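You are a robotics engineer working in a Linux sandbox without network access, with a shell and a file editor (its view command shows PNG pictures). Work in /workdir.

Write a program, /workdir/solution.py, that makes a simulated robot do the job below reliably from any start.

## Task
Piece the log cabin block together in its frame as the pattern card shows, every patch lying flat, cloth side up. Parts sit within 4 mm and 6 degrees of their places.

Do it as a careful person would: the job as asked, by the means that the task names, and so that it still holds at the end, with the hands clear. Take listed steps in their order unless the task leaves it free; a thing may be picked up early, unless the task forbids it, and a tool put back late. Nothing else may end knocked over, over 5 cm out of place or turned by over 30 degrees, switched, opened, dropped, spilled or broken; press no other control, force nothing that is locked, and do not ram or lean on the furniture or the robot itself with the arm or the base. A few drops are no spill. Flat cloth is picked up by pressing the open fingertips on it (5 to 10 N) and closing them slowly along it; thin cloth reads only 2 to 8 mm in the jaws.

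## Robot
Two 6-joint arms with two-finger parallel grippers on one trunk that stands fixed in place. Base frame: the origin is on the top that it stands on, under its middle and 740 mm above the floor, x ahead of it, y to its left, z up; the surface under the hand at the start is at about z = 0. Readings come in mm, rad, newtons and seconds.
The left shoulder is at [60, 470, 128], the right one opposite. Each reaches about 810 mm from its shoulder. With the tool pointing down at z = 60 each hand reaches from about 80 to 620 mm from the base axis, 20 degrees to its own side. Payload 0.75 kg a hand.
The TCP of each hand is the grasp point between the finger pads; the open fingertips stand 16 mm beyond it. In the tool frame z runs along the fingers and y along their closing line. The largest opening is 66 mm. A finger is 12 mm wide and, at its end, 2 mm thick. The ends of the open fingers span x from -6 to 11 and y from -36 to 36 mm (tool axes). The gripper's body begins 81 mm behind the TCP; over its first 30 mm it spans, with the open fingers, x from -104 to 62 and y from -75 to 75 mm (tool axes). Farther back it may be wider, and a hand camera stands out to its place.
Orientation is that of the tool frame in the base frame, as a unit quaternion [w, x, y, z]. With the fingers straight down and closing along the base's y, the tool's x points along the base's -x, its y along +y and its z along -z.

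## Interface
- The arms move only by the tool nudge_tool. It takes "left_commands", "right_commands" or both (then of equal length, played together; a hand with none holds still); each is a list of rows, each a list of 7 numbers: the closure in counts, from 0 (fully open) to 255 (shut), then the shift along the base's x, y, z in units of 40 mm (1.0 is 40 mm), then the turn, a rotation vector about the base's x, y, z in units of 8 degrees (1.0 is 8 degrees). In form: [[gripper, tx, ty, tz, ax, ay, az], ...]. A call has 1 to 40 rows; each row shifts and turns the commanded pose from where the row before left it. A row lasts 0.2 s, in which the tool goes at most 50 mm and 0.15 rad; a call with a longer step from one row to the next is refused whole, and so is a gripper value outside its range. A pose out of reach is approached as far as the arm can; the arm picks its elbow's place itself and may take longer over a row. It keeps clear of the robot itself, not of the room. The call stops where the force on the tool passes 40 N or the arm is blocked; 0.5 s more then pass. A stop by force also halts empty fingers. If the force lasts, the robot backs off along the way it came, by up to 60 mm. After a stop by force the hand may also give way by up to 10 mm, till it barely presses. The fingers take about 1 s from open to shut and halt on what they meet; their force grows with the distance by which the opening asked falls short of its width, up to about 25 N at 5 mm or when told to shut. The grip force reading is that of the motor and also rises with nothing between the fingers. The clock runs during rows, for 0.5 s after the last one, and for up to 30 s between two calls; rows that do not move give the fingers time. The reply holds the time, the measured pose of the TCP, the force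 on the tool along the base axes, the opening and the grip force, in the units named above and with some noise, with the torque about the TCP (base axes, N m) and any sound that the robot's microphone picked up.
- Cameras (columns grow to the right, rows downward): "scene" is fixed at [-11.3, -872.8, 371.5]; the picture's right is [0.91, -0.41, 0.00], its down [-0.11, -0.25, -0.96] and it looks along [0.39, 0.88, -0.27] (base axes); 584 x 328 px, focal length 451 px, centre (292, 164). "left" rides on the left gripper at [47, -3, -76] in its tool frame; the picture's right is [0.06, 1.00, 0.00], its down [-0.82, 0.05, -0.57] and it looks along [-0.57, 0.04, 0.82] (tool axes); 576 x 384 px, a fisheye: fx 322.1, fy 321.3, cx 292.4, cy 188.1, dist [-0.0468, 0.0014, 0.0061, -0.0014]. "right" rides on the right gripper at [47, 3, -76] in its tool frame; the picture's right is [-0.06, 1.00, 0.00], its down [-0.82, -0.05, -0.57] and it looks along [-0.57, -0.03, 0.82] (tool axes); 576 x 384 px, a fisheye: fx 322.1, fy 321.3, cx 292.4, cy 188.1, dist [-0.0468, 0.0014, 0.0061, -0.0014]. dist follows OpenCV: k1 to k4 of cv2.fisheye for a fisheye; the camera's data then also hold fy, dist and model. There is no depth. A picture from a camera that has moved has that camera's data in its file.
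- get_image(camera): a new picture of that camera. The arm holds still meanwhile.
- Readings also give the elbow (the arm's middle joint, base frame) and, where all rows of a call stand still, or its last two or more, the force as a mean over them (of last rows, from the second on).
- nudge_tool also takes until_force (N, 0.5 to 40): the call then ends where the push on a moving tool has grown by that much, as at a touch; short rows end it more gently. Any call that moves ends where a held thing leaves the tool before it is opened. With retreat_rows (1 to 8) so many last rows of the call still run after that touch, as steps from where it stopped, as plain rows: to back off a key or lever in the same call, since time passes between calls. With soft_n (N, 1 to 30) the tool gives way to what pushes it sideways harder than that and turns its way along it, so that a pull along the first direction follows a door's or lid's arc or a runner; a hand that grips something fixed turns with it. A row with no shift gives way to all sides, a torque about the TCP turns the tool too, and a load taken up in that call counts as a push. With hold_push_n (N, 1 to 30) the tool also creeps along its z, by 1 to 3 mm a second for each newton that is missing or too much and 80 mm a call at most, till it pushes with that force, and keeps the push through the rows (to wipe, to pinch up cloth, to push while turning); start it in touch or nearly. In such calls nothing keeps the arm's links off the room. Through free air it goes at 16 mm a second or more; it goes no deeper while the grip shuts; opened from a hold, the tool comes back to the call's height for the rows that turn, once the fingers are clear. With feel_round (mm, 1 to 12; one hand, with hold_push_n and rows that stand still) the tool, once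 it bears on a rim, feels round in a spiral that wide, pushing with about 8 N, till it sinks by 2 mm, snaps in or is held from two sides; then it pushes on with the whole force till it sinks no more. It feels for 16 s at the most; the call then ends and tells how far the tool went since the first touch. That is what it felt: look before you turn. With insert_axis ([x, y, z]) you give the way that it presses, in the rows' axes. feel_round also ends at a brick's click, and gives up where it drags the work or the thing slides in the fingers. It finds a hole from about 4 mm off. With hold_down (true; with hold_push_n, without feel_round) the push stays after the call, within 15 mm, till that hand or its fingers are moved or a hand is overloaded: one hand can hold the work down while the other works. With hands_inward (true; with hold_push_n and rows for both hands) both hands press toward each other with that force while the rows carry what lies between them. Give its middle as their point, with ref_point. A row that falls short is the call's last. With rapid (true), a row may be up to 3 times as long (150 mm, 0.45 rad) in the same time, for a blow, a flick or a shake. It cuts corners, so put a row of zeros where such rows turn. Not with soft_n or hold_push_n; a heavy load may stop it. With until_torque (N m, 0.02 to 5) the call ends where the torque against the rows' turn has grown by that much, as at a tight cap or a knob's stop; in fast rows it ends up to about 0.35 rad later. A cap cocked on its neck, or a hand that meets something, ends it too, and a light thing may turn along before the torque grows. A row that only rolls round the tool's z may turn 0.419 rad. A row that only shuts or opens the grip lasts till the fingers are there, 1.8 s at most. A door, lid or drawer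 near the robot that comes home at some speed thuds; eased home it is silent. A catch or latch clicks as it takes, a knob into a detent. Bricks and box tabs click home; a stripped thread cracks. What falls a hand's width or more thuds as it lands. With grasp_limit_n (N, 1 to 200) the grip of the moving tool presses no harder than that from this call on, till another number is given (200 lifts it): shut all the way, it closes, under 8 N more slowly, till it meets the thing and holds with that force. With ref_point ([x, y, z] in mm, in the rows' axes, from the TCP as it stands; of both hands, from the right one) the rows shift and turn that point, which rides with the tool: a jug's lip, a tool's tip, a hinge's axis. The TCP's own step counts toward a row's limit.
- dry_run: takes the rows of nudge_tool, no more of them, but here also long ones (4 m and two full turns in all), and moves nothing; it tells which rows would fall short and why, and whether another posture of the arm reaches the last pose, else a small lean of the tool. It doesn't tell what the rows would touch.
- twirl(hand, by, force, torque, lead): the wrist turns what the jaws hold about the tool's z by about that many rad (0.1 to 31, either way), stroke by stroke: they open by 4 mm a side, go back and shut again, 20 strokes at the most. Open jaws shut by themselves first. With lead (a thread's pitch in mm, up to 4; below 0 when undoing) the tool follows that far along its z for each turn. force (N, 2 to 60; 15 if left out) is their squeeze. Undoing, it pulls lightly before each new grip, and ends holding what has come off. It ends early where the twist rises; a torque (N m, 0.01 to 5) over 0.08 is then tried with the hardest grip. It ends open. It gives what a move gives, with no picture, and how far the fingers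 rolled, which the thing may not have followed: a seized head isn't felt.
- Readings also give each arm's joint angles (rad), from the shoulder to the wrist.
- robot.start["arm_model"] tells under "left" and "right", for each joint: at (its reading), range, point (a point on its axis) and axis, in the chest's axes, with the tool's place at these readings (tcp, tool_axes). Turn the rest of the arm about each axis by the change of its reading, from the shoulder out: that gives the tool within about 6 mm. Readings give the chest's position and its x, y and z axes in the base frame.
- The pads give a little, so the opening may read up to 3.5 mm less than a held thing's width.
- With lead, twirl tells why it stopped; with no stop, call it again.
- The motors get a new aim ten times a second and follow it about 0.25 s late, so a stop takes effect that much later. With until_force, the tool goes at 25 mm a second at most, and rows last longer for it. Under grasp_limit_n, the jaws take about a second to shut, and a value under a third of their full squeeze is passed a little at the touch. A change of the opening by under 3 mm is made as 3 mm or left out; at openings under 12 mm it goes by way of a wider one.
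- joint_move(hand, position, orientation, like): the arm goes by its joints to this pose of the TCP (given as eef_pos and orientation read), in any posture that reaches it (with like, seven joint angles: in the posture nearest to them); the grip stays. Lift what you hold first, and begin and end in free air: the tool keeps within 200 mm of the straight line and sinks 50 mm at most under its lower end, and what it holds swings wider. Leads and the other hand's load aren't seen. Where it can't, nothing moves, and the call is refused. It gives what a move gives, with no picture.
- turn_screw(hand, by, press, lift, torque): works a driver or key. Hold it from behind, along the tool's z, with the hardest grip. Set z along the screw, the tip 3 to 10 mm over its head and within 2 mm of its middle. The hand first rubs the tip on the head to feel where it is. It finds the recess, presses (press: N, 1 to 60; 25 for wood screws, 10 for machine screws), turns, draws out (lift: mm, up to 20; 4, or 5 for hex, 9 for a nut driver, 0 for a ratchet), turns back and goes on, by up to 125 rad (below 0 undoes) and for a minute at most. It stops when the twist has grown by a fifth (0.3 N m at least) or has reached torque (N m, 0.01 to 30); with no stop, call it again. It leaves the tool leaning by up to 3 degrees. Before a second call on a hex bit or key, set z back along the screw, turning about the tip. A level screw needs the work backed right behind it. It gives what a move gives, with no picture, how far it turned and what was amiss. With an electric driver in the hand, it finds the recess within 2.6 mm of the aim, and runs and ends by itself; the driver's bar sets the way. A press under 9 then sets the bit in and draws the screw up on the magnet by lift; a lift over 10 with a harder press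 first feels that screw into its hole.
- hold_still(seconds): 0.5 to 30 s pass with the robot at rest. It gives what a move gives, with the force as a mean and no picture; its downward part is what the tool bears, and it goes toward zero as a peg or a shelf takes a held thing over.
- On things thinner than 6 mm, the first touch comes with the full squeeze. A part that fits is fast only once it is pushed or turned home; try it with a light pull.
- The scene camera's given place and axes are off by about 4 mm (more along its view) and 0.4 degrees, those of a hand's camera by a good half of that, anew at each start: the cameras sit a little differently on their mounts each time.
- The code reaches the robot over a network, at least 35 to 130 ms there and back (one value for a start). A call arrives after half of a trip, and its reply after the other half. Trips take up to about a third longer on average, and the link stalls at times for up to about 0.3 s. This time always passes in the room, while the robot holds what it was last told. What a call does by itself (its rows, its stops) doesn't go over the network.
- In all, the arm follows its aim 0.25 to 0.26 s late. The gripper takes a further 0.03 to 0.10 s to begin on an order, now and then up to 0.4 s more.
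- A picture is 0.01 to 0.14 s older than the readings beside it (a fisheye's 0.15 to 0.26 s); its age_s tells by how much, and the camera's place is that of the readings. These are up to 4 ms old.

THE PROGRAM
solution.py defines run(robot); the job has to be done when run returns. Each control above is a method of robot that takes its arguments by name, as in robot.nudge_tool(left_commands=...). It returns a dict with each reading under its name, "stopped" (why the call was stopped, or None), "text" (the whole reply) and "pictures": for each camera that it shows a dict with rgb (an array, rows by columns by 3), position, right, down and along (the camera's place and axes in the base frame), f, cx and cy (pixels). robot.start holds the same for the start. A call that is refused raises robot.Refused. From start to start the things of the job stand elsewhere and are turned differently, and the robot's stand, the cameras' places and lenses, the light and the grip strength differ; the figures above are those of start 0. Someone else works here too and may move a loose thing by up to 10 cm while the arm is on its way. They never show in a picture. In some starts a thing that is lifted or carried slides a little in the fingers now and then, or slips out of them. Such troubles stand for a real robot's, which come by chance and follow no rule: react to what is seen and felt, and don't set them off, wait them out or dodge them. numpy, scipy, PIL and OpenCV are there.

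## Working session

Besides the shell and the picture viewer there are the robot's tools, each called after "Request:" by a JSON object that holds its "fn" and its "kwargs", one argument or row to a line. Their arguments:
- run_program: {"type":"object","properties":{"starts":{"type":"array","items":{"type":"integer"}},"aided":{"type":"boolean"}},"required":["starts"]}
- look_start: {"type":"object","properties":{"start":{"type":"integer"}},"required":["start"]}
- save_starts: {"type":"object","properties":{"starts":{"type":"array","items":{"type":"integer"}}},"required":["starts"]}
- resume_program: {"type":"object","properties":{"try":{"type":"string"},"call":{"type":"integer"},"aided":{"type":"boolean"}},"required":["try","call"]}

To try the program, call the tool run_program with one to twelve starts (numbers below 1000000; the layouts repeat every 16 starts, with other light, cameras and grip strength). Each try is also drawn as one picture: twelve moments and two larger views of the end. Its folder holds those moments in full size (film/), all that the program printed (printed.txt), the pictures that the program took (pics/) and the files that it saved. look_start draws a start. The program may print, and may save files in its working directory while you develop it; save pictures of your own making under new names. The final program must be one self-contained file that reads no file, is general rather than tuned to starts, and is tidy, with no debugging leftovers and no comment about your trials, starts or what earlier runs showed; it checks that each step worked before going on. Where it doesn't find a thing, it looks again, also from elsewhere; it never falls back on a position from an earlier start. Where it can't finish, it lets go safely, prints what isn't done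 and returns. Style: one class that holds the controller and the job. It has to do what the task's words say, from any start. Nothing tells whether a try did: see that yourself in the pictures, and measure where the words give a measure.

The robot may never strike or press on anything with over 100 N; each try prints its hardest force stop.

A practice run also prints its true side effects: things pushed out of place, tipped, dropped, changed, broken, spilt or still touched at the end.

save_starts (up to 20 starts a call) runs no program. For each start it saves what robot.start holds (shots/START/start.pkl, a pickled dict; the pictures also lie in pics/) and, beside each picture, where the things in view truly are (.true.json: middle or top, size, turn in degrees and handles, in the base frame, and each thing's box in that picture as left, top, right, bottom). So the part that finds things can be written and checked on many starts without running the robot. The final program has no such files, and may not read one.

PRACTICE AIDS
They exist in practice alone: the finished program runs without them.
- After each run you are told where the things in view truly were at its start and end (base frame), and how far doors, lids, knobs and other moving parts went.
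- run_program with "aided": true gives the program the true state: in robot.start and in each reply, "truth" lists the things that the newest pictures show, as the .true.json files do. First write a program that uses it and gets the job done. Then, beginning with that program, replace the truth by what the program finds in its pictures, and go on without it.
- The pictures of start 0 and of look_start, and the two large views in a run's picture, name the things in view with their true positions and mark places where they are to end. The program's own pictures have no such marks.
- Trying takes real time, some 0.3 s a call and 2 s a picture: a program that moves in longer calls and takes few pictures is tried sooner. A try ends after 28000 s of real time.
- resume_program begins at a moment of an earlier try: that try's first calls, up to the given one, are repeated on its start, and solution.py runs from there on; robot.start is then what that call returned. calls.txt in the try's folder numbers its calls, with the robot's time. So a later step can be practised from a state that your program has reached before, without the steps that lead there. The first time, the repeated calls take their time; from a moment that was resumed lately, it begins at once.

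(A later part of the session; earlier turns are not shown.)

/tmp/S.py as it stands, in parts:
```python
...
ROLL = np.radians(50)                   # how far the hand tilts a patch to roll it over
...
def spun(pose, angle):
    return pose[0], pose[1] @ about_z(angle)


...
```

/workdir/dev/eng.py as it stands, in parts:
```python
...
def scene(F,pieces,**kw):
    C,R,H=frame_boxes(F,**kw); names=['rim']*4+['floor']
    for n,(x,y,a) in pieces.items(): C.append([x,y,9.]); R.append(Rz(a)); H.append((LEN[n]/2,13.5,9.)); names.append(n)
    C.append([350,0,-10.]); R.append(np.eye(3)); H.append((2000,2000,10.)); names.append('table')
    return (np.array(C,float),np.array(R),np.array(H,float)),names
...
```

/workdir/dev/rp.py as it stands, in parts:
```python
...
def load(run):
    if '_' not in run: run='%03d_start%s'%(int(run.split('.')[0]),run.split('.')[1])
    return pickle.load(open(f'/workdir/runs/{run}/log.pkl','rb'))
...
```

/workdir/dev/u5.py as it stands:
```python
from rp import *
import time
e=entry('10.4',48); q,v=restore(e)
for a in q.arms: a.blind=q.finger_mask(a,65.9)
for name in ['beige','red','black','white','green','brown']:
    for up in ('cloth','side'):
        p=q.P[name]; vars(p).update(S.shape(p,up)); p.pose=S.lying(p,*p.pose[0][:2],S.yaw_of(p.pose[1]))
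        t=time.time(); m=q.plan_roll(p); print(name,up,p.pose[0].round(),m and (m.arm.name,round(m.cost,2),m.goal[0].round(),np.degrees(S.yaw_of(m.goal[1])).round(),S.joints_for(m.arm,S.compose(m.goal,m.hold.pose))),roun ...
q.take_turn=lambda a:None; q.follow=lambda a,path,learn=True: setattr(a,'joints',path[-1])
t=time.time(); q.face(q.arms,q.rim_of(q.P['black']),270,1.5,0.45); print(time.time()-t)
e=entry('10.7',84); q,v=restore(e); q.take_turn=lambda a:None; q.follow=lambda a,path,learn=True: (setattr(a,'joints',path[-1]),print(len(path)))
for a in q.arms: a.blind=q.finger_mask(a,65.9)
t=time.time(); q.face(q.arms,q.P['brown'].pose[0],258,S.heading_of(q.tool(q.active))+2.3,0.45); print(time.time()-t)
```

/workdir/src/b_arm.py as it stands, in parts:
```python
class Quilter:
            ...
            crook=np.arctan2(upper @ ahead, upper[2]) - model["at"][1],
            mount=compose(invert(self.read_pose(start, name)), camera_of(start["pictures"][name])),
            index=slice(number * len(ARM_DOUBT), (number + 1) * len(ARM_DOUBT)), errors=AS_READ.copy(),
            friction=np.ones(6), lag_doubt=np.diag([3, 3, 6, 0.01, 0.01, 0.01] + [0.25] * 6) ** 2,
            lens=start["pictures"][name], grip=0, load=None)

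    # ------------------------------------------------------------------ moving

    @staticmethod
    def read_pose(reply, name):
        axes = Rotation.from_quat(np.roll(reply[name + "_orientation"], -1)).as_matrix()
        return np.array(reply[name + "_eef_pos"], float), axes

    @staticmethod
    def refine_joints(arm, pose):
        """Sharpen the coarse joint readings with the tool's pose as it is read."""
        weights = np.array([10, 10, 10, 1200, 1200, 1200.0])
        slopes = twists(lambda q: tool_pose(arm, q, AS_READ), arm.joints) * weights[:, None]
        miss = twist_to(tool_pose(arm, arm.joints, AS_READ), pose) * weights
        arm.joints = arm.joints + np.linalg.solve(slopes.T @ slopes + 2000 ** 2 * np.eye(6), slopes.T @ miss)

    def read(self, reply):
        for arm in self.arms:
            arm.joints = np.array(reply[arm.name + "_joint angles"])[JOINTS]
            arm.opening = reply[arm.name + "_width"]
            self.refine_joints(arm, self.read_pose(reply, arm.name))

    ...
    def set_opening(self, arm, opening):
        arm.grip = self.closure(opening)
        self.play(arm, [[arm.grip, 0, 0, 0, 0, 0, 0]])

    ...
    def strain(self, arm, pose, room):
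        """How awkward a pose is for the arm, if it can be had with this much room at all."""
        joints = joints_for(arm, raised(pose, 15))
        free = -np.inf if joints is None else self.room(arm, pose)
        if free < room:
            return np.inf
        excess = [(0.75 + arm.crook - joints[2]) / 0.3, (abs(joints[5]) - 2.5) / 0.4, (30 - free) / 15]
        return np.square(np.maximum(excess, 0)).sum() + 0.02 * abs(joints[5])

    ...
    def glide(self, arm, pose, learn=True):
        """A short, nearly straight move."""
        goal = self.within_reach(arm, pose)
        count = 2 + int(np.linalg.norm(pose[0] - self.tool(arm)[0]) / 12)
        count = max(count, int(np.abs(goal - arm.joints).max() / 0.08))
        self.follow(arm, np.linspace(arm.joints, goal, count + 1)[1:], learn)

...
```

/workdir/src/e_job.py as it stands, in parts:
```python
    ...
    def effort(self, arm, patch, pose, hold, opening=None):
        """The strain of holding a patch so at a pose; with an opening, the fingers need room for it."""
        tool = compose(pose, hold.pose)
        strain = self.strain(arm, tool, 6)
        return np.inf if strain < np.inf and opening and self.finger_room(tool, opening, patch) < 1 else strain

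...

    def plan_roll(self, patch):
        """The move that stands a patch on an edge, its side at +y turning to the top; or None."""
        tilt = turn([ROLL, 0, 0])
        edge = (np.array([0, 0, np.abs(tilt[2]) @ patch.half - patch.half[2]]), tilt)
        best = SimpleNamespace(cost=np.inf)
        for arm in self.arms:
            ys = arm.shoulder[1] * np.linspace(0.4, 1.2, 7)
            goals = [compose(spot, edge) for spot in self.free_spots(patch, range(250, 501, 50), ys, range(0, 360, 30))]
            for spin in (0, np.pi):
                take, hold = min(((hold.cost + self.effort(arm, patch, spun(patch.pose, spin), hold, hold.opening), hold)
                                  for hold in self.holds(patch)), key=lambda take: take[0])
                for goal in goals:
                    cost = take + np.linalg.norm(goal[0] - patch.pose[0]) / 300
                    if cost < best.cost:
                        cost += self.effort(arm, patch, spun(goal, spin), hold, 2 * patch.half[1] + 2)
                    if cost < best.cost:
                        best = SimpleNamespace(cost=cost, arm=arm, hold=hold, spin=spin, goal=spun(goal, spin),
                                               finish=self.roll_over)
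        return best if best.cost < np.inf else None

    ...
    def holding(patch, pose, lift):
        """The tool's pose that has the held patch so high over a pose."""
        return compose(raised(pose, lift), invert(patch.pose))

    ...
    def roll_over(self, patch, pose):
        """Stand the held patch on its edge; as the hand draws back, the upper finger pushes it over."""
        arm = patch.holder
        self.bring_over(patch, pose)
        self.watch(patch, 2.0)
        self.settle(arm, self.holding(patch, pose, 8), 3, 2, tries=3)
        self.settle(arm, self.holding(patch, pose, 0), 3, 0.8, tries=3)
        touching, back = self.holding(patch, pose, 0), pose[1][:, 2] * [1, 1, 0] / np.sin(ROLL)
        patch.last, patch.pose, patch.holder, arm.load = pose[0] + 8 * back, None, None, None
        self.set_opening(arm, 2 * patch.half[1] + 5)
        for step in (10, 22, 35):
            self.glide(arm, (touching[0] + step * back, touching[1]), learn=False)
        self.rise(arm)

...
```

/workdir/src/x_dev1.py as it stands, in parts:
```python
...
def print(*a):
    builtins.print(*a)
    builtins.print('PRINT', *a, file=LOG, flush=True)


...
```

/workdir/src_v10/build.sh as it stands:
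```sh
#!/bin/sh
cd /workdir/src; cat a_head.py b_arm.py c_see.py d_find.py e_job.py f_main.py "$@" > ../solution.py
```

```bash
cd /workdir/src; cat > /workdir/dev/ed.py <<'EOF'
def sub(fn, pairs):
    fn='/workdir/src/'+fn; s=open(fn).read()
    for a,b in pairs:
        assert s.count(a)==1,(fn,a,s.count(a))
        s=s.replace(a,b)
    open(fn,'w').write(s)
def between(fn, a, b, new):
    fn='/workdir/src/'+fn; s=open(fn).read()
    assert s.count(a)==1,(fn,a,s.count(a))
    i=s.index(a); j=s.index(b,i+1) if b else len(s)
    open(fn,'w').write(s[:i]+new+s[j:])
EOF
cd ../dev; python3 - <<'EOF'
from ed import *
sub('b_arm.py',[("excess = [(0.75 + arm.crook - joints[2]) / 0.3, (abs(joints[5]) - 2.5) / 0.4, (30 - free) / 15]",
"excess = [(0.75 + arm.crook - joints[2]) / 0.3, (abs(joints[3]) - 1.0) / 0.5, (0.8 - joints[4]) / 0.3,\n                  (abs(joints[5]) - 2.5) / 0.4, (30 - free) / 15]")])
sub('e_job.py',[("""                        cost += self.effort(arm, patch, spun(goal, spin), hold, 2 * patch.half[1] + 2)
""","""                        cost += max(self.effort(arm, patch, spun(pose, spin), hold, 2 * patch.half[1] + 2)
                                    for pose in (goal, self.drawn_back(goal, 24)))
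"""),
("""    def plan_roll(self, patch):""","""    @staticmethod
    def drawn_back(tilted, distance):
        return tilted[0] + distance * tilted[1][:, 2] * [1, 1, 0] / np.sin(ROLL), tilted[1]

    def plan_roll(self, patch):"""),
("""        touching, back = self.holding(patch, pose, 0), pose[1][:, 2] * [1, 1, 0] / np.sin(ROLL)
        patch.last, patch.pose, patch.holder, arm.load = pose[0] + 8 * back, None, None, None
        self.set_opening(arm, 2 * patch.half[1] + 5)
        for step in (10, 22, 35):
            self.glide(arm, (touching[0] + step * back, touching[1]), learn=False)
""","""        steps = [self.holding(patch, self.drawn_back(pose, distance), 0) for distance in (11, 24)]
        patch.last, patch.pose, patch.holder, arm.load = self.drawn_back(pose, 10)[0], None, None, None
        self.set_opening(arm, 2 * patch.half[1] + 5)
        for step in steps:
            self.glide(arm, step, learn=False)
""")])
EOF
OMP_NUM_THREADS=1 python3 u5.py | tail -5; cd ../src; ./build.sh x_dev1.py x_run3.py; python3 - <<'EOF'
import json,glob
for s in range(16):
    t=json.load(open(glob.glob(f'/workdir/shots/{s}/pics/*scene.true.json')[0])); t=t if isinstance(t,list) else t.get('things',t)
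    r=[x for x in t if x['name'].startswith('red')]
    print(s, r and int(abs(r[0]['centre'][0]))%3, end='; ')
EOF
```

```text
brown cloth [179. -32.   9.] ('right', np.float64(1.12), array([ 350., -313.,   16.]), np.float64(30.0), array([ 0.05,  0.42,  2.  ,  0.73,  1.32, -0.89])) 0.8
brown side [179. -32.  14.] ('right', np.float64(1.0), array([ 250., -313.,   16.]), np.float64(120.0), array([ 0.64,  0.5 ,  1.83,  0.04,  1.67, -1.45])) 0.7
0.1278998851776123
24
0.10065674781799316
0 0; 1 1; 2 2; 3 2; 4 2; 5 0; 6 2; 7 2; 8 0; 9 1; 10 1; 11 0; 12 2; 13 2; 14 1; 15 0; 
```

Request:
{"fn": "run_program", "kwargs": {
  "starts": [5,1,6],
  "aided": true
}}

```text
start 5: the program ran to its end; ended at 801 s after 397 calls; force stops 0; side effects: none; picture: runs/012_start5/film.png
truly, at the start (base frame, mm): red patch square middle [246.0, 269.0, 9.0], turned 34.0 degrees; cream patch square middle [128.0, -193.0, 9.0], turned -164.0 degrees; yellow patch strip middle [336.0, 396.0, 9.0], turned -52.0 degrees; green patch strip middle [466.0, -210.0, 9.0], turned -137.0 degrees; teal patch strip middle [476.0, -35.0, 9.0], turned 83.0 degrees; pink patch strip middle [463.0, 169.0, 9.0], turned 81.0 degrees; white patch strip middle [312.0, -157.0, 9.0], turned -13.0 degrees; blue patch strip middle [349.0, 256.0, 9.0], turned -155.0 degrees; purple patch strip middle [471.0, 450.0, 9.0], turned 14.0 degrees; orange patch strip middle [210.0, -325.0, 9.0], turned -139.0 degrees; beige patch strip middle [117.0, 284.0, 9.0], turned 171.0 degrees; brown patch strip middle [339.0, -367.0, 9.0], turned 95.0 degrees; black patch strip middle [228.0, 171.0, 9.0], turned 1.0 degrees; block frame middle [310.0, 5.0, 9.0], turned -90.0 degrees; pattern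 card middle [641.0, 29.0, 133.0], turned -95.0 degrees
truly, at the end (base frame, mm): red patch square middle [259.0, 280.0, 9.0], turned 124.0 degrees; cream patch square middle [128.0, -193.0, 9.0], turned -164.0 degrees; yellow patch strip middle [336.0, 396.0, 9.0], turned -52.0 degrees; green patch strip middle [466.0, -210.0, 9.0], turned -137.0 degrees; teal patch strip middle [476.0, -35.0, 9.0], turned 83.0 degrees; pink patch strip middle [463.0, 169.0, 9.0], turned 81.0 degrees; white patch strip middle [294.0, -195.0, 9.0], turned 0.0 degrees; blue patch strip middle [349.0, 256.0, 9.0], turned -155.0 degrees; purple patch strip middle [471.0, 450.0, 9.0], turned 14.0 degrees; orange patch strip middle [210.0, -325.0, 9.0], turned -139.0 degrees; beige patch strip middle [234.0, 377.0, 9.0], turned 149.0 degrees; brown patch strip middle [339.0, -367.0, 9.0], turned 95.0 degrees; black patch strip middle [233.0, 248.0, 14.0], turned -59.0 degrees; block frame middle [310.0, 6.0, 9.0], turned -90.0 degrees; pattern card middle [641.0, 29.0, 133.0], turned -95.0 degrees
the red patch is not where it should be
the black patch is not where it was

start 1: the program ran to its end; ended at 437 s after 207 calls; force stops 0; side effects: none; picture: runs/012_start1/film.png
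truly, at the start (base frame, mm): red patch square middle [397.0, 136.0, 9.0], turned -163.0 degrees; cream patch square middle [248.0, -490.0, 9.0], turned 178.0 degrees; yellow patch strip middle [477.0, 89.0, 9.0], turned -42.0 degrees; green patch strip middle [329.0, -507.0, 9.0], turned -2.0 degrees; teal patch strip middle [449.0, -271.0, 9.0], turned 76.0 degrees; pink patch strip middle [384.0, 367.0, 9.0], turned 5.0 degrees; white patch strip middle [298.0, -247.0, 9.0], turned -3.0 degrees; blue patch strip middle [240.0, 196.0, 9.0], turned 133.0 degrees; purple patch strip middle [213.0, 335.0, 9.0], turned -29.0 degrees; orange patch strip middle [511.0, -489.0, 9.0], turned -105.0 degrees; beige patch strip middle [430.0, 248.0, 9.0], turned -14.0 degrees; brown patch strip middle [276.0, -348.0, 9.0], turned -14.0 degrees; black patch strip middle [261.0, 63.0, 9.0], turned -3.0 degrees; block frame middle [360.0, -95.0, 9.0], turned -90.0 degrees; pattern card middle [675.0, -101.0, 133.0], turned -94.0 degrees
truly, at the end (base frame, mm): 
the brown patch is not where it should be
the yellow patch is not where it was
the teal patch is not where it should be

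start 6: the program ran to its end; ended at 766 s after 386 calls; force stops 0; side effects: none; picture: runs/012_start6/film.png
truly, at the start (base frame, mm): red patch square middle [203.0, 210.0, 9.0], turned 79.0 degrees; cream patch square middle [223.0, -501.0, 9.0], turned 148.0 degrees; yellow patch strip middle [551.0, 283.0, 9.0], turned -79.0 degrees; green patch strip middle [558.0, -345.0, 9.0], turned -168.0 degrees; teal patch strip middle [384.0, -400.0, 9.0], turned 124.0 degrees; pink patch strip middle [318.0, 358.0, 9.0], turned 62.0 degrees; white patch strip middle [237.0, -381.0, 9.0], turned 172.0 degrees; blue patch strip middle [151.0, 296.0, 9.0], turned 130.0 degrees; purple patch strip middle [455.0, 371.0, 9.0], turned 17.0 degrees; orange patch strip middle [309.0, -260.0, 9.0], turned -3.0 degrees; beige patch strip middle [354.0, 196.0, 9.0], turned -177.0 degrees; brown patch strip middle [407.0, -311.0, 9.0], turned 2.0 degrees; black patch strip middle [231.0, 93.0, 9.0], turned -23.0 degrees; block frame middle [360.0, -95.0, 9.0], turned -90.0 degrees; pattern card middle [637.0, -49.0, 133.0], turned -102.0 degrees
truly, at the end (base frame, mm): red patch square middle [203.0, 210.0, 9.0], turned 79.0 degrees; cream patch square middle [249.0, -560.0, 9.0], turned 129.0 degrees; yellow patch strip middle [551.0, 283.0, 9.0], turned -79.0 degrees; green patch strip middle [558.0, -345.0, 9.0], turned -168.0 degrees; teal patch strip middle [384.0, -400.0, 9.0], turned 124.0 degrees; pink patch strip middle [333.0, 386.0, 9.0], turned 33.0 degrees; white patch strip middle [237.0, -381.0, 9.0], turned 172.0 degrees; blue patch strip middle [233.0, 310.0, 9.0], turned 149.0 degrees; purple patch strip middle [458.0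, 369.0, 9.0], turned 18.0 degrees; orange patch strip middle [309.0, -260.0, 9.0], turned -3.0 degrees; beige patch strip middle [334.0, 186.0, 9.0], turned -29.0 degrees; brown patch strip middle [407.0, -311.0, 9.0], turned 2.0 degrees; black patch strip middle [231.0, 93.0, 9.0], turned -23.0 degrees; peg board middle [335.0, 830.0, 12.0], turned -90.0 degrees
the cream patch is not where it was
```

```bash
cd /workdir; for s in 5 1 6; do grep 'ROLLED\|====\|PRINT\|STOP' runs/012_start$s/say.txt | sed "s/'name.*'centre'//; s/'size.*'yaw'/yaw/; s/'foot.*}//" | cut -c1-150; done
```

```text
[111 #44] ==== beige to side ('left', np.float64(0.562681337432378), array([250., 376.,  16.]), np.float64(-30.0)) 0.6322059590000002
[153 #66] ROLLED beige side {: [236.0, 368.0, 9.0], yaw: 146.0, 'tilt': 0,  [255.  384.6  16.1]
[170 #72] ==== beige to wood ('left', np.float64(0.07163796970246507), array([250., 376.,  16.]), np.float64(-30.0)) 0.5293987400000013
[203 #93] ROLLED beige wood {: [234.0, 371.0, 9.0], yaw: 150.0, 'tilt': 0,  [255.  384.6  16.1]
[214 #97] ==== beige to side ('left', np.float64(0.06541867171524982), array([250., 376.,  16.]), np.float64(-30.0)) 0.5959671679999996
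[251 #119] ROLLED beige side {: [233.0, 375.0, 9.0], yaw: 152.0, 'tilt': 0,  [255.  384.6  16.1]
[262 #123] ==== beige to cloth ('left', np.float64(0.06477790051599358), array([250., 376.,  16.]), np.float64(-30.0)) 0.5612283069999968
[298 #143] ROLLED beige cloth {: [234.0, 377.0, 9.0], yaw: 149.0, 'tilt': 0,  [255.  384.6  16.1]
[309 #147] ==== red to side ('left', np.float64(0.12318445926834845), array([250., 251.,  16.]), np.float64(-30.0)) 0.34105482300000034
[345 #168] ROLLED red side {: [228.0, 250.0, 9.0], yaw: 146.0, 'tilt': 0,  [255.  259.3  16.1]
[355 #172] ==== red to wood ('left', np.float64(0.08321532097324565), array([250., 251.,  16.]), np.float64(-30.0)) 0.3684394559999973
[390 #192] ROLLED red wood {: [243.0, 263.0, 14.0], yaw: 136.0, 'tilt': 90,  [255.  259.3  16.1]
PRINT the red patch is not where it should be
[412 #200] ==== black to side ('left', np.float64(0.30935321628133633), array([250., 251.,  16.]), np.float64(-60.0)) 0.5891203199999993
[453 #224] ROLLED black side {: [234.0, 246.0, 14.0], yaw: -52.0, 'tilt': 90,  [241.3 245.6  16.1]
[485 #235] ==== black to wood ('left', np.float64(0.08919647863404033), array([250., 251.,  16.]), np.float64(-60.0)) 0.6628257659999974
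[526 #259] ROLLED black wood {: [230.0, 249.0, 9.0], yaw: -56.0, 'tilt': 180,  [241.3 245.6  15.6]
[537 #263] ==== black to side ('left', np.float64(0.07324222586792828), array([250., 251.,  16.]), np.float64(-60.0)) 0.6077381610000003
[572 #283] ROLLED black side {: [233.0, 248.0, 14.0], yaw: -59.0, 'tilt': 90,  [241.3 245.6  16.1]
[602 #292] ==== black to cloth ('left', np.float64(0.054163359552907284), array([250., 251.,  16.]), np.float64(-60.0)) 0.6684360319999989
PRINT the black patch is not where it was
[611 #296] ==== white to side ('right', np.float64(0.15802194707163633), array([ 300., -188.,   16.]), np.float64(-0.0)) 0.6173797920000013
[646 #317] ROLLED white side {: [296.0, -195.0, 9.0], yaw: 0.0, 'tilt': 0,  [ 300.  -178.    16.1]
[655 #320] ==== white to wood ('right', np.float64(0.07700859573646199), array([ 300., -188.,   16.]), np.float64(-0.0)) 0.5832391829999963
[688 #340] ROLLED white wood {: [296.0, -177.0, 14.0], yaw: 0.0, 'tilt': 90,  [ 300.  -178.    16.1]
[710 #348] ==== white to side ('right', np.float64(0.0660294348359265), array([ 300., -188.,   16.]), np.float64(60.0)) 0.6891655060000019
[745 #369] ROLLED white side {: [291.0, -184.0, 9.0], yaw: 58.0, 'tilt': 180,  [ 291.3 -183.    15.6]
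[758 #374] ==== white to cloth ('right', np.float64(0.061774636033993524), array([ 300., -188.,   16.]), np.float64(-0.0)) 0.5970844
[791 #394] ROLLED white cloth {: [294.0, -195.0, 9.0], yaw: 0.0, 'tilt': 180,  [ 300.  -178.    16.1]
[88 #37] ==== cream to side ('right', np.float64(0.0774252820494373), array([ 250., -501.,   16.]), np.float64(-30.0)) 0.3272013970000014
[123 #59] ROLLED cream side {: [246.0, -492.0, 9.0], yaw: 149.0, 'tilt': 0,  [ 245.  -510.    16.1]
[134 #63] ==== cream to wood ('right', np.float64(0.075171090837735), array([ 250., -501.,   16.]), np.float64(-30.0)) 0.3504045250000001
[169 #83] ROLLED cream wood {: [245.0, -493.0, 9.0], yaw: 149.0, 'tilt': 0,  [ 245.  -510.    16.1]
[179 #87] ==== cream to side ('right', np.float64(0.07036191686089555), array([ 250., -501.,   16.]), np.float64(-30.0)) 0.37044856599999854
[214 #107] ROLLED cream side {: [234.0, -509.0, 14.0], yaw: 149.0, 'tilt': 90,  [ 245.  -510.    16.1]
[252 #120] ==== cream to cloth ('right', np.float64(0.057479048200334906), array([ 250., -501.,   16.]), np.float64(-30.0)) 0.3637185799999987
[287 #140] ROLLED cream cloth {: [239.0, -506.0, 13.0], yaw: 146.0, 'tilt': 157,  [ 245.  -510.    15.6]
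[302 #146] ==== brown to side ('right', np.float64(0.15851443645493513), array([ 300., -376.,   16.]), np.float64(-60.0)) 0.6655042780000002
[336 #166] ROLLED brown side {: [276.0, -348.0, 9.0], yaw: -14.0, 'tilt': 0,  [ 308.7 -371.    16.1]
PRINT the brown patch is not where it should be
[359 #174] ==== yellow to side ('left', np.float64(0.472134818252134), array([500., 188.,  16.]), np.float64(-30.0)) 0.39919212100000223
PRINT the yellow patch is not where it was
[369 #177] ==== teal to side ('right', np.float64(0.2598634060626948), array([ 450., -313.,   16.]), np.float64(180.0)) 0.585955276
[414 #199] ROLLED teal side {: [449.0, -271.0, 9.0], yaw: 76.0, 'tilt': 0,  [ 450.  -323.3   16.1]
PRINT the teal patch is not where it should be
[101 #43] ==== beige to side ('left', np.float64(0.11203450377473001), array([350., 188.,  16.]), np.float64(90.0)) 0.6563136969999999
[134 #63] ROLLED beige side {: [330.0, 192.0, 9.0], yaw: -89.0, 'tilt': 0,  [360.  188.   16.1]
[145 #67] ==== beige to wood ('left', np.float64(0.070833953978216), array([350., 188.,  16.]), np.float64(-30.0)) 0.6700900029999985
[180 #88] ROLLED beige wood {: [335.0, 187.0, 9.0], yaw: -29.0, 'tilt': 0,  [355.  196.7  16.1]
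[190 #92] ==== beige to side ('left', np.float64(0.05630059518602249), array([350., 188.,  16.]), np.float64(-30.0)) 0.6763262019999985
[227 #112] ROLLED beige side {: [335.0, 187.0, 9.0], yaw: -29.0, 'tilt': 0,  [355.  196.7  16.1]
[238 #116] ==== beige to cloth ('left', np.float64(0.05688628154988796), array([350., 188.,  16.]), np.float64(-30.0)) 0.7472246310000017
[274 #137] ROLLED beige cloth {: [334.0, 186.0, 9.0], yaw: -29.0, 'tilt': 0,  [355.  196.7  16.1]
[285 #141] ==== cream to side ('right', np.float64(0.12151233594578542), array([ 250., -501.,   16.]), np.float64(-60.0)) 0.380004349
[326 #163] ROLLED cream side {: [235.0, -500.0, 9.0], yaw: 120.0, 'tilt': 0,  [ 258.7 -496.3   16.1]
[336 #167] ==== cream to wood ('right', np.float64(0.09199491677412923), array([ 250., -501.,   16.]), np.float64(-60.0)) 0.3850484240000007
PRINT the cream patch is not where it was
[343 #171] ==== blue to side ('left', np.float64(0.32868157690712496), array([250., 313.,  16.]), np.float64(-30.0)) 0.5228028830000007
[386 #196] ROLLED blue side {: [236.0, 313.0, 9.0], yaw: 150.0, 'tilt': 0,  [255.  322.   16.1]
[397 #200] ==== blue to wood ('left', np.float64(0.0556718015430204), array([250., 313.,  16.]), np.float64(-30.0)) 0.5044584620000023
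[435 #221] ROLLED blue wood {: [232.0, 311.0, 9.0], yaw: 149.0, 'tilt': 0,  [255.  322.   16.1]
[446 #225] ==== blue to side ('left', np.float64(0.06587666019848094), array([250., 313.,  16.]), np.float64(-30.0)) 0.5286560500000022
[484 #246] ROLLED blue side {: [234.0, 310.0, 9.0], yaw: 149.0, 'tilt': 0,  [255.  322.   16.1]
[495 #250] ==== blue to cloth ('left', np.float64(0.06597058875249082), array([250., 313.,  16.]), np.float64(-30.0)) 0.5765486940000031
[532 #270] ROLLED blue cloth {: [233.0, 310.0, 9.0], yaw: 149.0, 'tilt': 0,  [255.  322.   16.1]
[543 #274] ==== pink to side ('left', np.float64(0.16049164038577074), array([350., 376.,  16.]), np.float64(30.0)) 0.6210422569999992
[582 #296] ROLLED pink side {: [333.0, 389.0, 9.0], yaw: 32.0, 'tilt': 0,  [355.  367.3  16.1]
[592 #300] ==== pink to wood ('left', np.float64(0.08247077873346476), array([350., 376.,  16.]), np.float64(30.0)) 0.6072968999999979
[630 #321] ROLLED pink wood {: [343.0, 372.0, 14.0], yaw: 31.0, 'tilt': 90,  [355.  367.3  16.1]
[663 #331] ==== pink to side ('left', np.float64(0.0670720567446705), array([350., 376.,  16.]), np.float64(-30.0)) 0.6256058720000013
[705 #355] ROLLED pink side {: [338.0, 379.0, 13.0], yaw: -29.0, 'tilt': 155,  [345.  367.3  15.6]
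[721 #361] ==== pink to cloth ('left', np.float64(0.05152782740939699), array([350., 376.,  16.]), np.float64(30.0)) 0.6595133699999991
[754 #382] ROLLED pink cloth {: [333.0, 386.0, 9.0], yaw: 33.0, 'tilt': 180,  [355.  367.3  16.1]
```

```bash
cd /workdir; sed -n '/==== beige to side/,/ROLLED/p' runs/012_start6/say.txt | head -22 | cut -c1-170; echo; sed -n '/==== pink to wood/,/ROLLED/p' runs/012_start6/say.txt | grep -A7 WATCH | cut -c1-170; echo; sed -n '/==== brown to side/,/==== teal/p' runs/012_start1/say.txt | cut -c1-170
```

```text
[101 #43] ==== beige to side ('left', np.float64(0.11203450377473001), array([350., 188.,  16.]), np.float64(90.0)) 0.6563136969999999
[105 #44]   travel l [297. 189. 150.] err [ 0.2 -3.1  2.1] [-0. -6. -1.]
[105 #45] match l dcam [0.5 0.2 0.1] [ 0. -1. -1.] bei:9889 bla:589- fra:6788 pin:8989 yel:9888
[108 #46]   travel l [372. 190.  54.] err [3.  0.2 0.8] [-7. -6. -1.]
[108 #47] match l dcam [-0.   0.1  0.3] [-2.  1. -1.] bei:88-- bla:5-9- fra:---7 pin:7-8- yel:888-
[110 #48]   settle True (0.5 -0.5 1.5|3)
[111 #49]   settle True (0.6 -0.7 -0.4|-3)
[119 #52]   travel l [362. 192.  83.] err [-0.2 -0.5  1.9] [-10.   9.  -7.]
[119 #53] match l dcam [ 0.4 -0.3  0.3] [1. 0. 0.] bei:77-- blu:-49- pin:094- red:989-
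[119 #53] WATCH beige est [348.4 189.8  73.1] yaw 89.6 tilt 50.3 held [ 2.   0.6 16.8] | true [338.0, 194.0, 74.0] -90.0 tilt 50 err [10.4 -4.2 -0.9]
[121 #54]   settle True (-2.1 1.5 1.1|-6)
[122 #55]   settle True (-1.1 0.3 -0.0|1)
[124 #57]   glide [-0.5  0.5  0.9] [ 6.  3. -2.] [-3.2, 1.4, 0.5]
[126 #58]   glide [-1.   0.3  1.3] [ 4.  4. -1.] [-3.5, 2.2, 1.6]
[131 #60]   travel l [348. 166. 226.] err [ 2.3 -2.2 -1.7] [-1. -0.  7.]
[131 #61] match l dcam [-0.6  0.4 -0.7] [ 1. -3. -2.] bla:6-89 blu:-87- fra:8988 pin:8989 pur:7879 red:8898 yel:98-9
[134 #62]   travel l [365. 162. 227.] err [ 1.1 -2.1 -0.2] [-1. -5.  1.]
[134 #63] match l dcam [-0.4  0.2 -0.6] [ 0.  1. -0.] bla:798- blu:7-69 fra:7687 pin:8989 pur:783-
[134 #63] ROLLED beige side {'name': 'beige patch strip', 'centre': [330.0, 192.0, 9.0], 'size': [167.0, 27.0, 18.0], 'yaw': -89.0, 'tilt': 0, 'foot_top_z': [0.0, 18.0]} 
[190 #92] ==== beige to side ('left', np.float64(0.05630059518602249), array([350., 188.,  16.]), np.float64(-30.0)) 0.6763262019999985
[197 #93]   travel l [288. 216. 147.] err [ 1.3 -1.7 -0.1] [-0. -2. -1.]
[197 #94] match l dcam [ 0.9 -0.2  0.1] [-1.  1. -1.] bei:89-8 bla:69-- fra:7788 pin:8889 pur:797-

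[612 #311] WATCH pink est [349.5 378.6  73. ] yaw 29.8 tilt 50.2 held [ 1.8  0.6 16.5] | true [338.0, 382.0, 73.0] 31.0 tilt 51 err [11.5 -3.4 -0. ]
[615 #312]   settle True (-1.5 -0.1 0.7|3)
[616 #313]   settle True (-0.8 0.5 -0.9|-1)
[618 #315]   glide [-0.6  1.5 -0.5] [6. 7. 2.] [-1.8, 1.6, 0.9]
[619 #316]   glide [ 0.4  1.3 -0.3] [8. 6. 3.] [-3.1, 2.1, 0.9]
[624 #318]   travel l [332. 364. 226.] err [ 1.1  0.  -1.4] [-7.  3.  3.]
[624 #319] match l dcam [-0.3  0.7 -0. ] [-1.  1.  1.] bei:68-8 bla:788- blu:699- fra:7-87 pur:9879 yel:98-8
[630 #320]   travel l [366. 344. 226.] err [ 0.9 -1.3 -1. ] [-1. -2.  2.]

[302 #146] ==== brown to side ('right', np.float64(0.15851443645493513), array([ 300., -376.,   16.]), np.float64(-60.0)) 0.6655042780000002
[306 #147]   travel r [ 217. -331.  151.] err [-0.4  0.9  1.7] [3. 1. 2.]
[306 #148] match r dcam [ 0.7  0.2 -0.3] [1. 1. 1.] bro:8894 cre:--0- fra:8888 gre:-8-9 ora:98-- tea:875- whi:898-
[309 #149]   travel r [ 285. -347.   55.] err [-0.4  0.   0.8] [-4. -3. -2.]
[309 #150] match r dcam [-0.3  0.1  0.1] [0. 1. 0.] bro:789- cre:-894 fra:-5-7 ora:98-- whi:89--
[310 #151]   settle True (0.6 -0.2 -0.6|3)
[311 #152]   settle True (0.2 -0.2 0.3|3)
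[318 #155]   travel r [ 309. -374.   81.] err [-3.4 -1.   0.5] [-3.  7.  2.]
[318 #156] match r dcam [-0.  -0.2  0.2] [-0.  0.  0.] bro:75-8 gre:84--
[318 #156] WATCH brown est [ 296.4 -378.4   71.6] yaw -59.5 tilt 50.2 held [ 3.2 -0.3 16.2] | true [276.0, -348.0, 9.0] -14.0 tilt 0 err [ 20.4 -30.4  62.6]
[320 #157]   settle True (-1.2 -1.1 0.4|5)
[321 #158]   settle True (-0.9 -0.6 -0.9|-2)
[323 #160]   glide [-1.7 -1.   0.1] [-4.  9. -5.] [-2.3, -1.8, 0.7]
[324 #161]   glide [-3.1 -1.8 -0.5] [-5. 10. -3.] [-3.1, -0.8, 0.7]
[329 #163]   travel r [ 287. -359.  228.] err [-0.   2.9 -0.7] [ 7.  2. -4.]
[329 #164] match r dcam [ 0.2  0.6 -0.4] [1. 0. 0.] bla:7--- fra:8888 gre:9858 ora:9868 whi:889-
[336 #165]   travel r [ 324. -391.  228.] err [ 1.  -1.  -0.5] [-7.  3. -5.]
[336 #166] match r dcam [-0.5  0.1 -0. ] [ 1. -1.  2.] cre:8888 fra:8888 gre:9898 ora:88-8 whi:9999
[336 #166] ROLLED brown side {'name': 'brown patch strip', 'centre': [276.0, -348.0, 9.0], 'size': [167.0, 27.0, 18.0], 'yaw': -14.0, 'tilt': 0, 'foot_top_z': [0.0, 18.0]
[336 #167] match r dcam [ 0.2  0.  -0.1] [ 0. -0.  1.] bro:6700 cre:8888 fra:8888 gre:9898 ora:88-8 whi:9999
[347 #169]   travel r [ 289. -273.  174.] err [-0.5  0.3 -2. ] [-1. -2. -3.]
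[347 #170] match r dcam [ 0.  -0.2 -0.1] [ 2. -1. -1.] bro:4710 cre:8888 gre:988- ora:88-8 tea:868- whi:9899
[352 #171]   travel r [ 200. -331.  173.] err [ 0.4 -0.4 -0.4] [-3.  5.  3.]
[352 #172] match r dcam [ 0.3  0.4 -0.2] [1. 1. 1.] bro:7400 fra:8888 gre:98-9 ora:98-- tea:874- whi:898-
[359 #173]   travel r [ 313. -411.  174.] err [ 0.8 -0.5  2.1] [ 1. -6.  3.]
[359 #174] match r dcam [-0.2  0.1  0.1] [-0. -0. -1.] bla:89-- bro:7700 cre:-88- fra:8888 tea:847- whi:899-
[359 #174] MEASURED brown unknown {'name': 'brown patch strip', 'centre': [276.0, -348.0, 9.0], 'size': [167.0, 27.0, 18.0], 'yaw': -14.0, 'tilt': 0, 'foot_top_z': [0.0, 
PRINT the brown patch is not where it should be
[359 #174] ==== yellow to side ('left', np.float64(0.472134818252134), array([500., 188.,  16.]), np.float64(-30.0)) 0.39919212100000223
[365 #175]   travel r [ 301. -470.  258.] err [0.9 0.1 0.1] [ 5. -8. -1.]
[369 #176]   travel l [450. 122.  98.] err [-0.4 -1.5 -0.4] [-4. -6. -1.]
[369 #177] match l dcam [ 0.7 -0.8  0.1] [ 4. -2. -3.] bei:-45- bla:21-0 fra:3362 red:0--0 yel:0003
PRINT the yellow patch is not where it was
[369 #177] ==== teal to side ('right', np.float64(0.2598634060626948), array([ 450., -313.,   16.]), np.float64(180.0)) 0.585955276
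```

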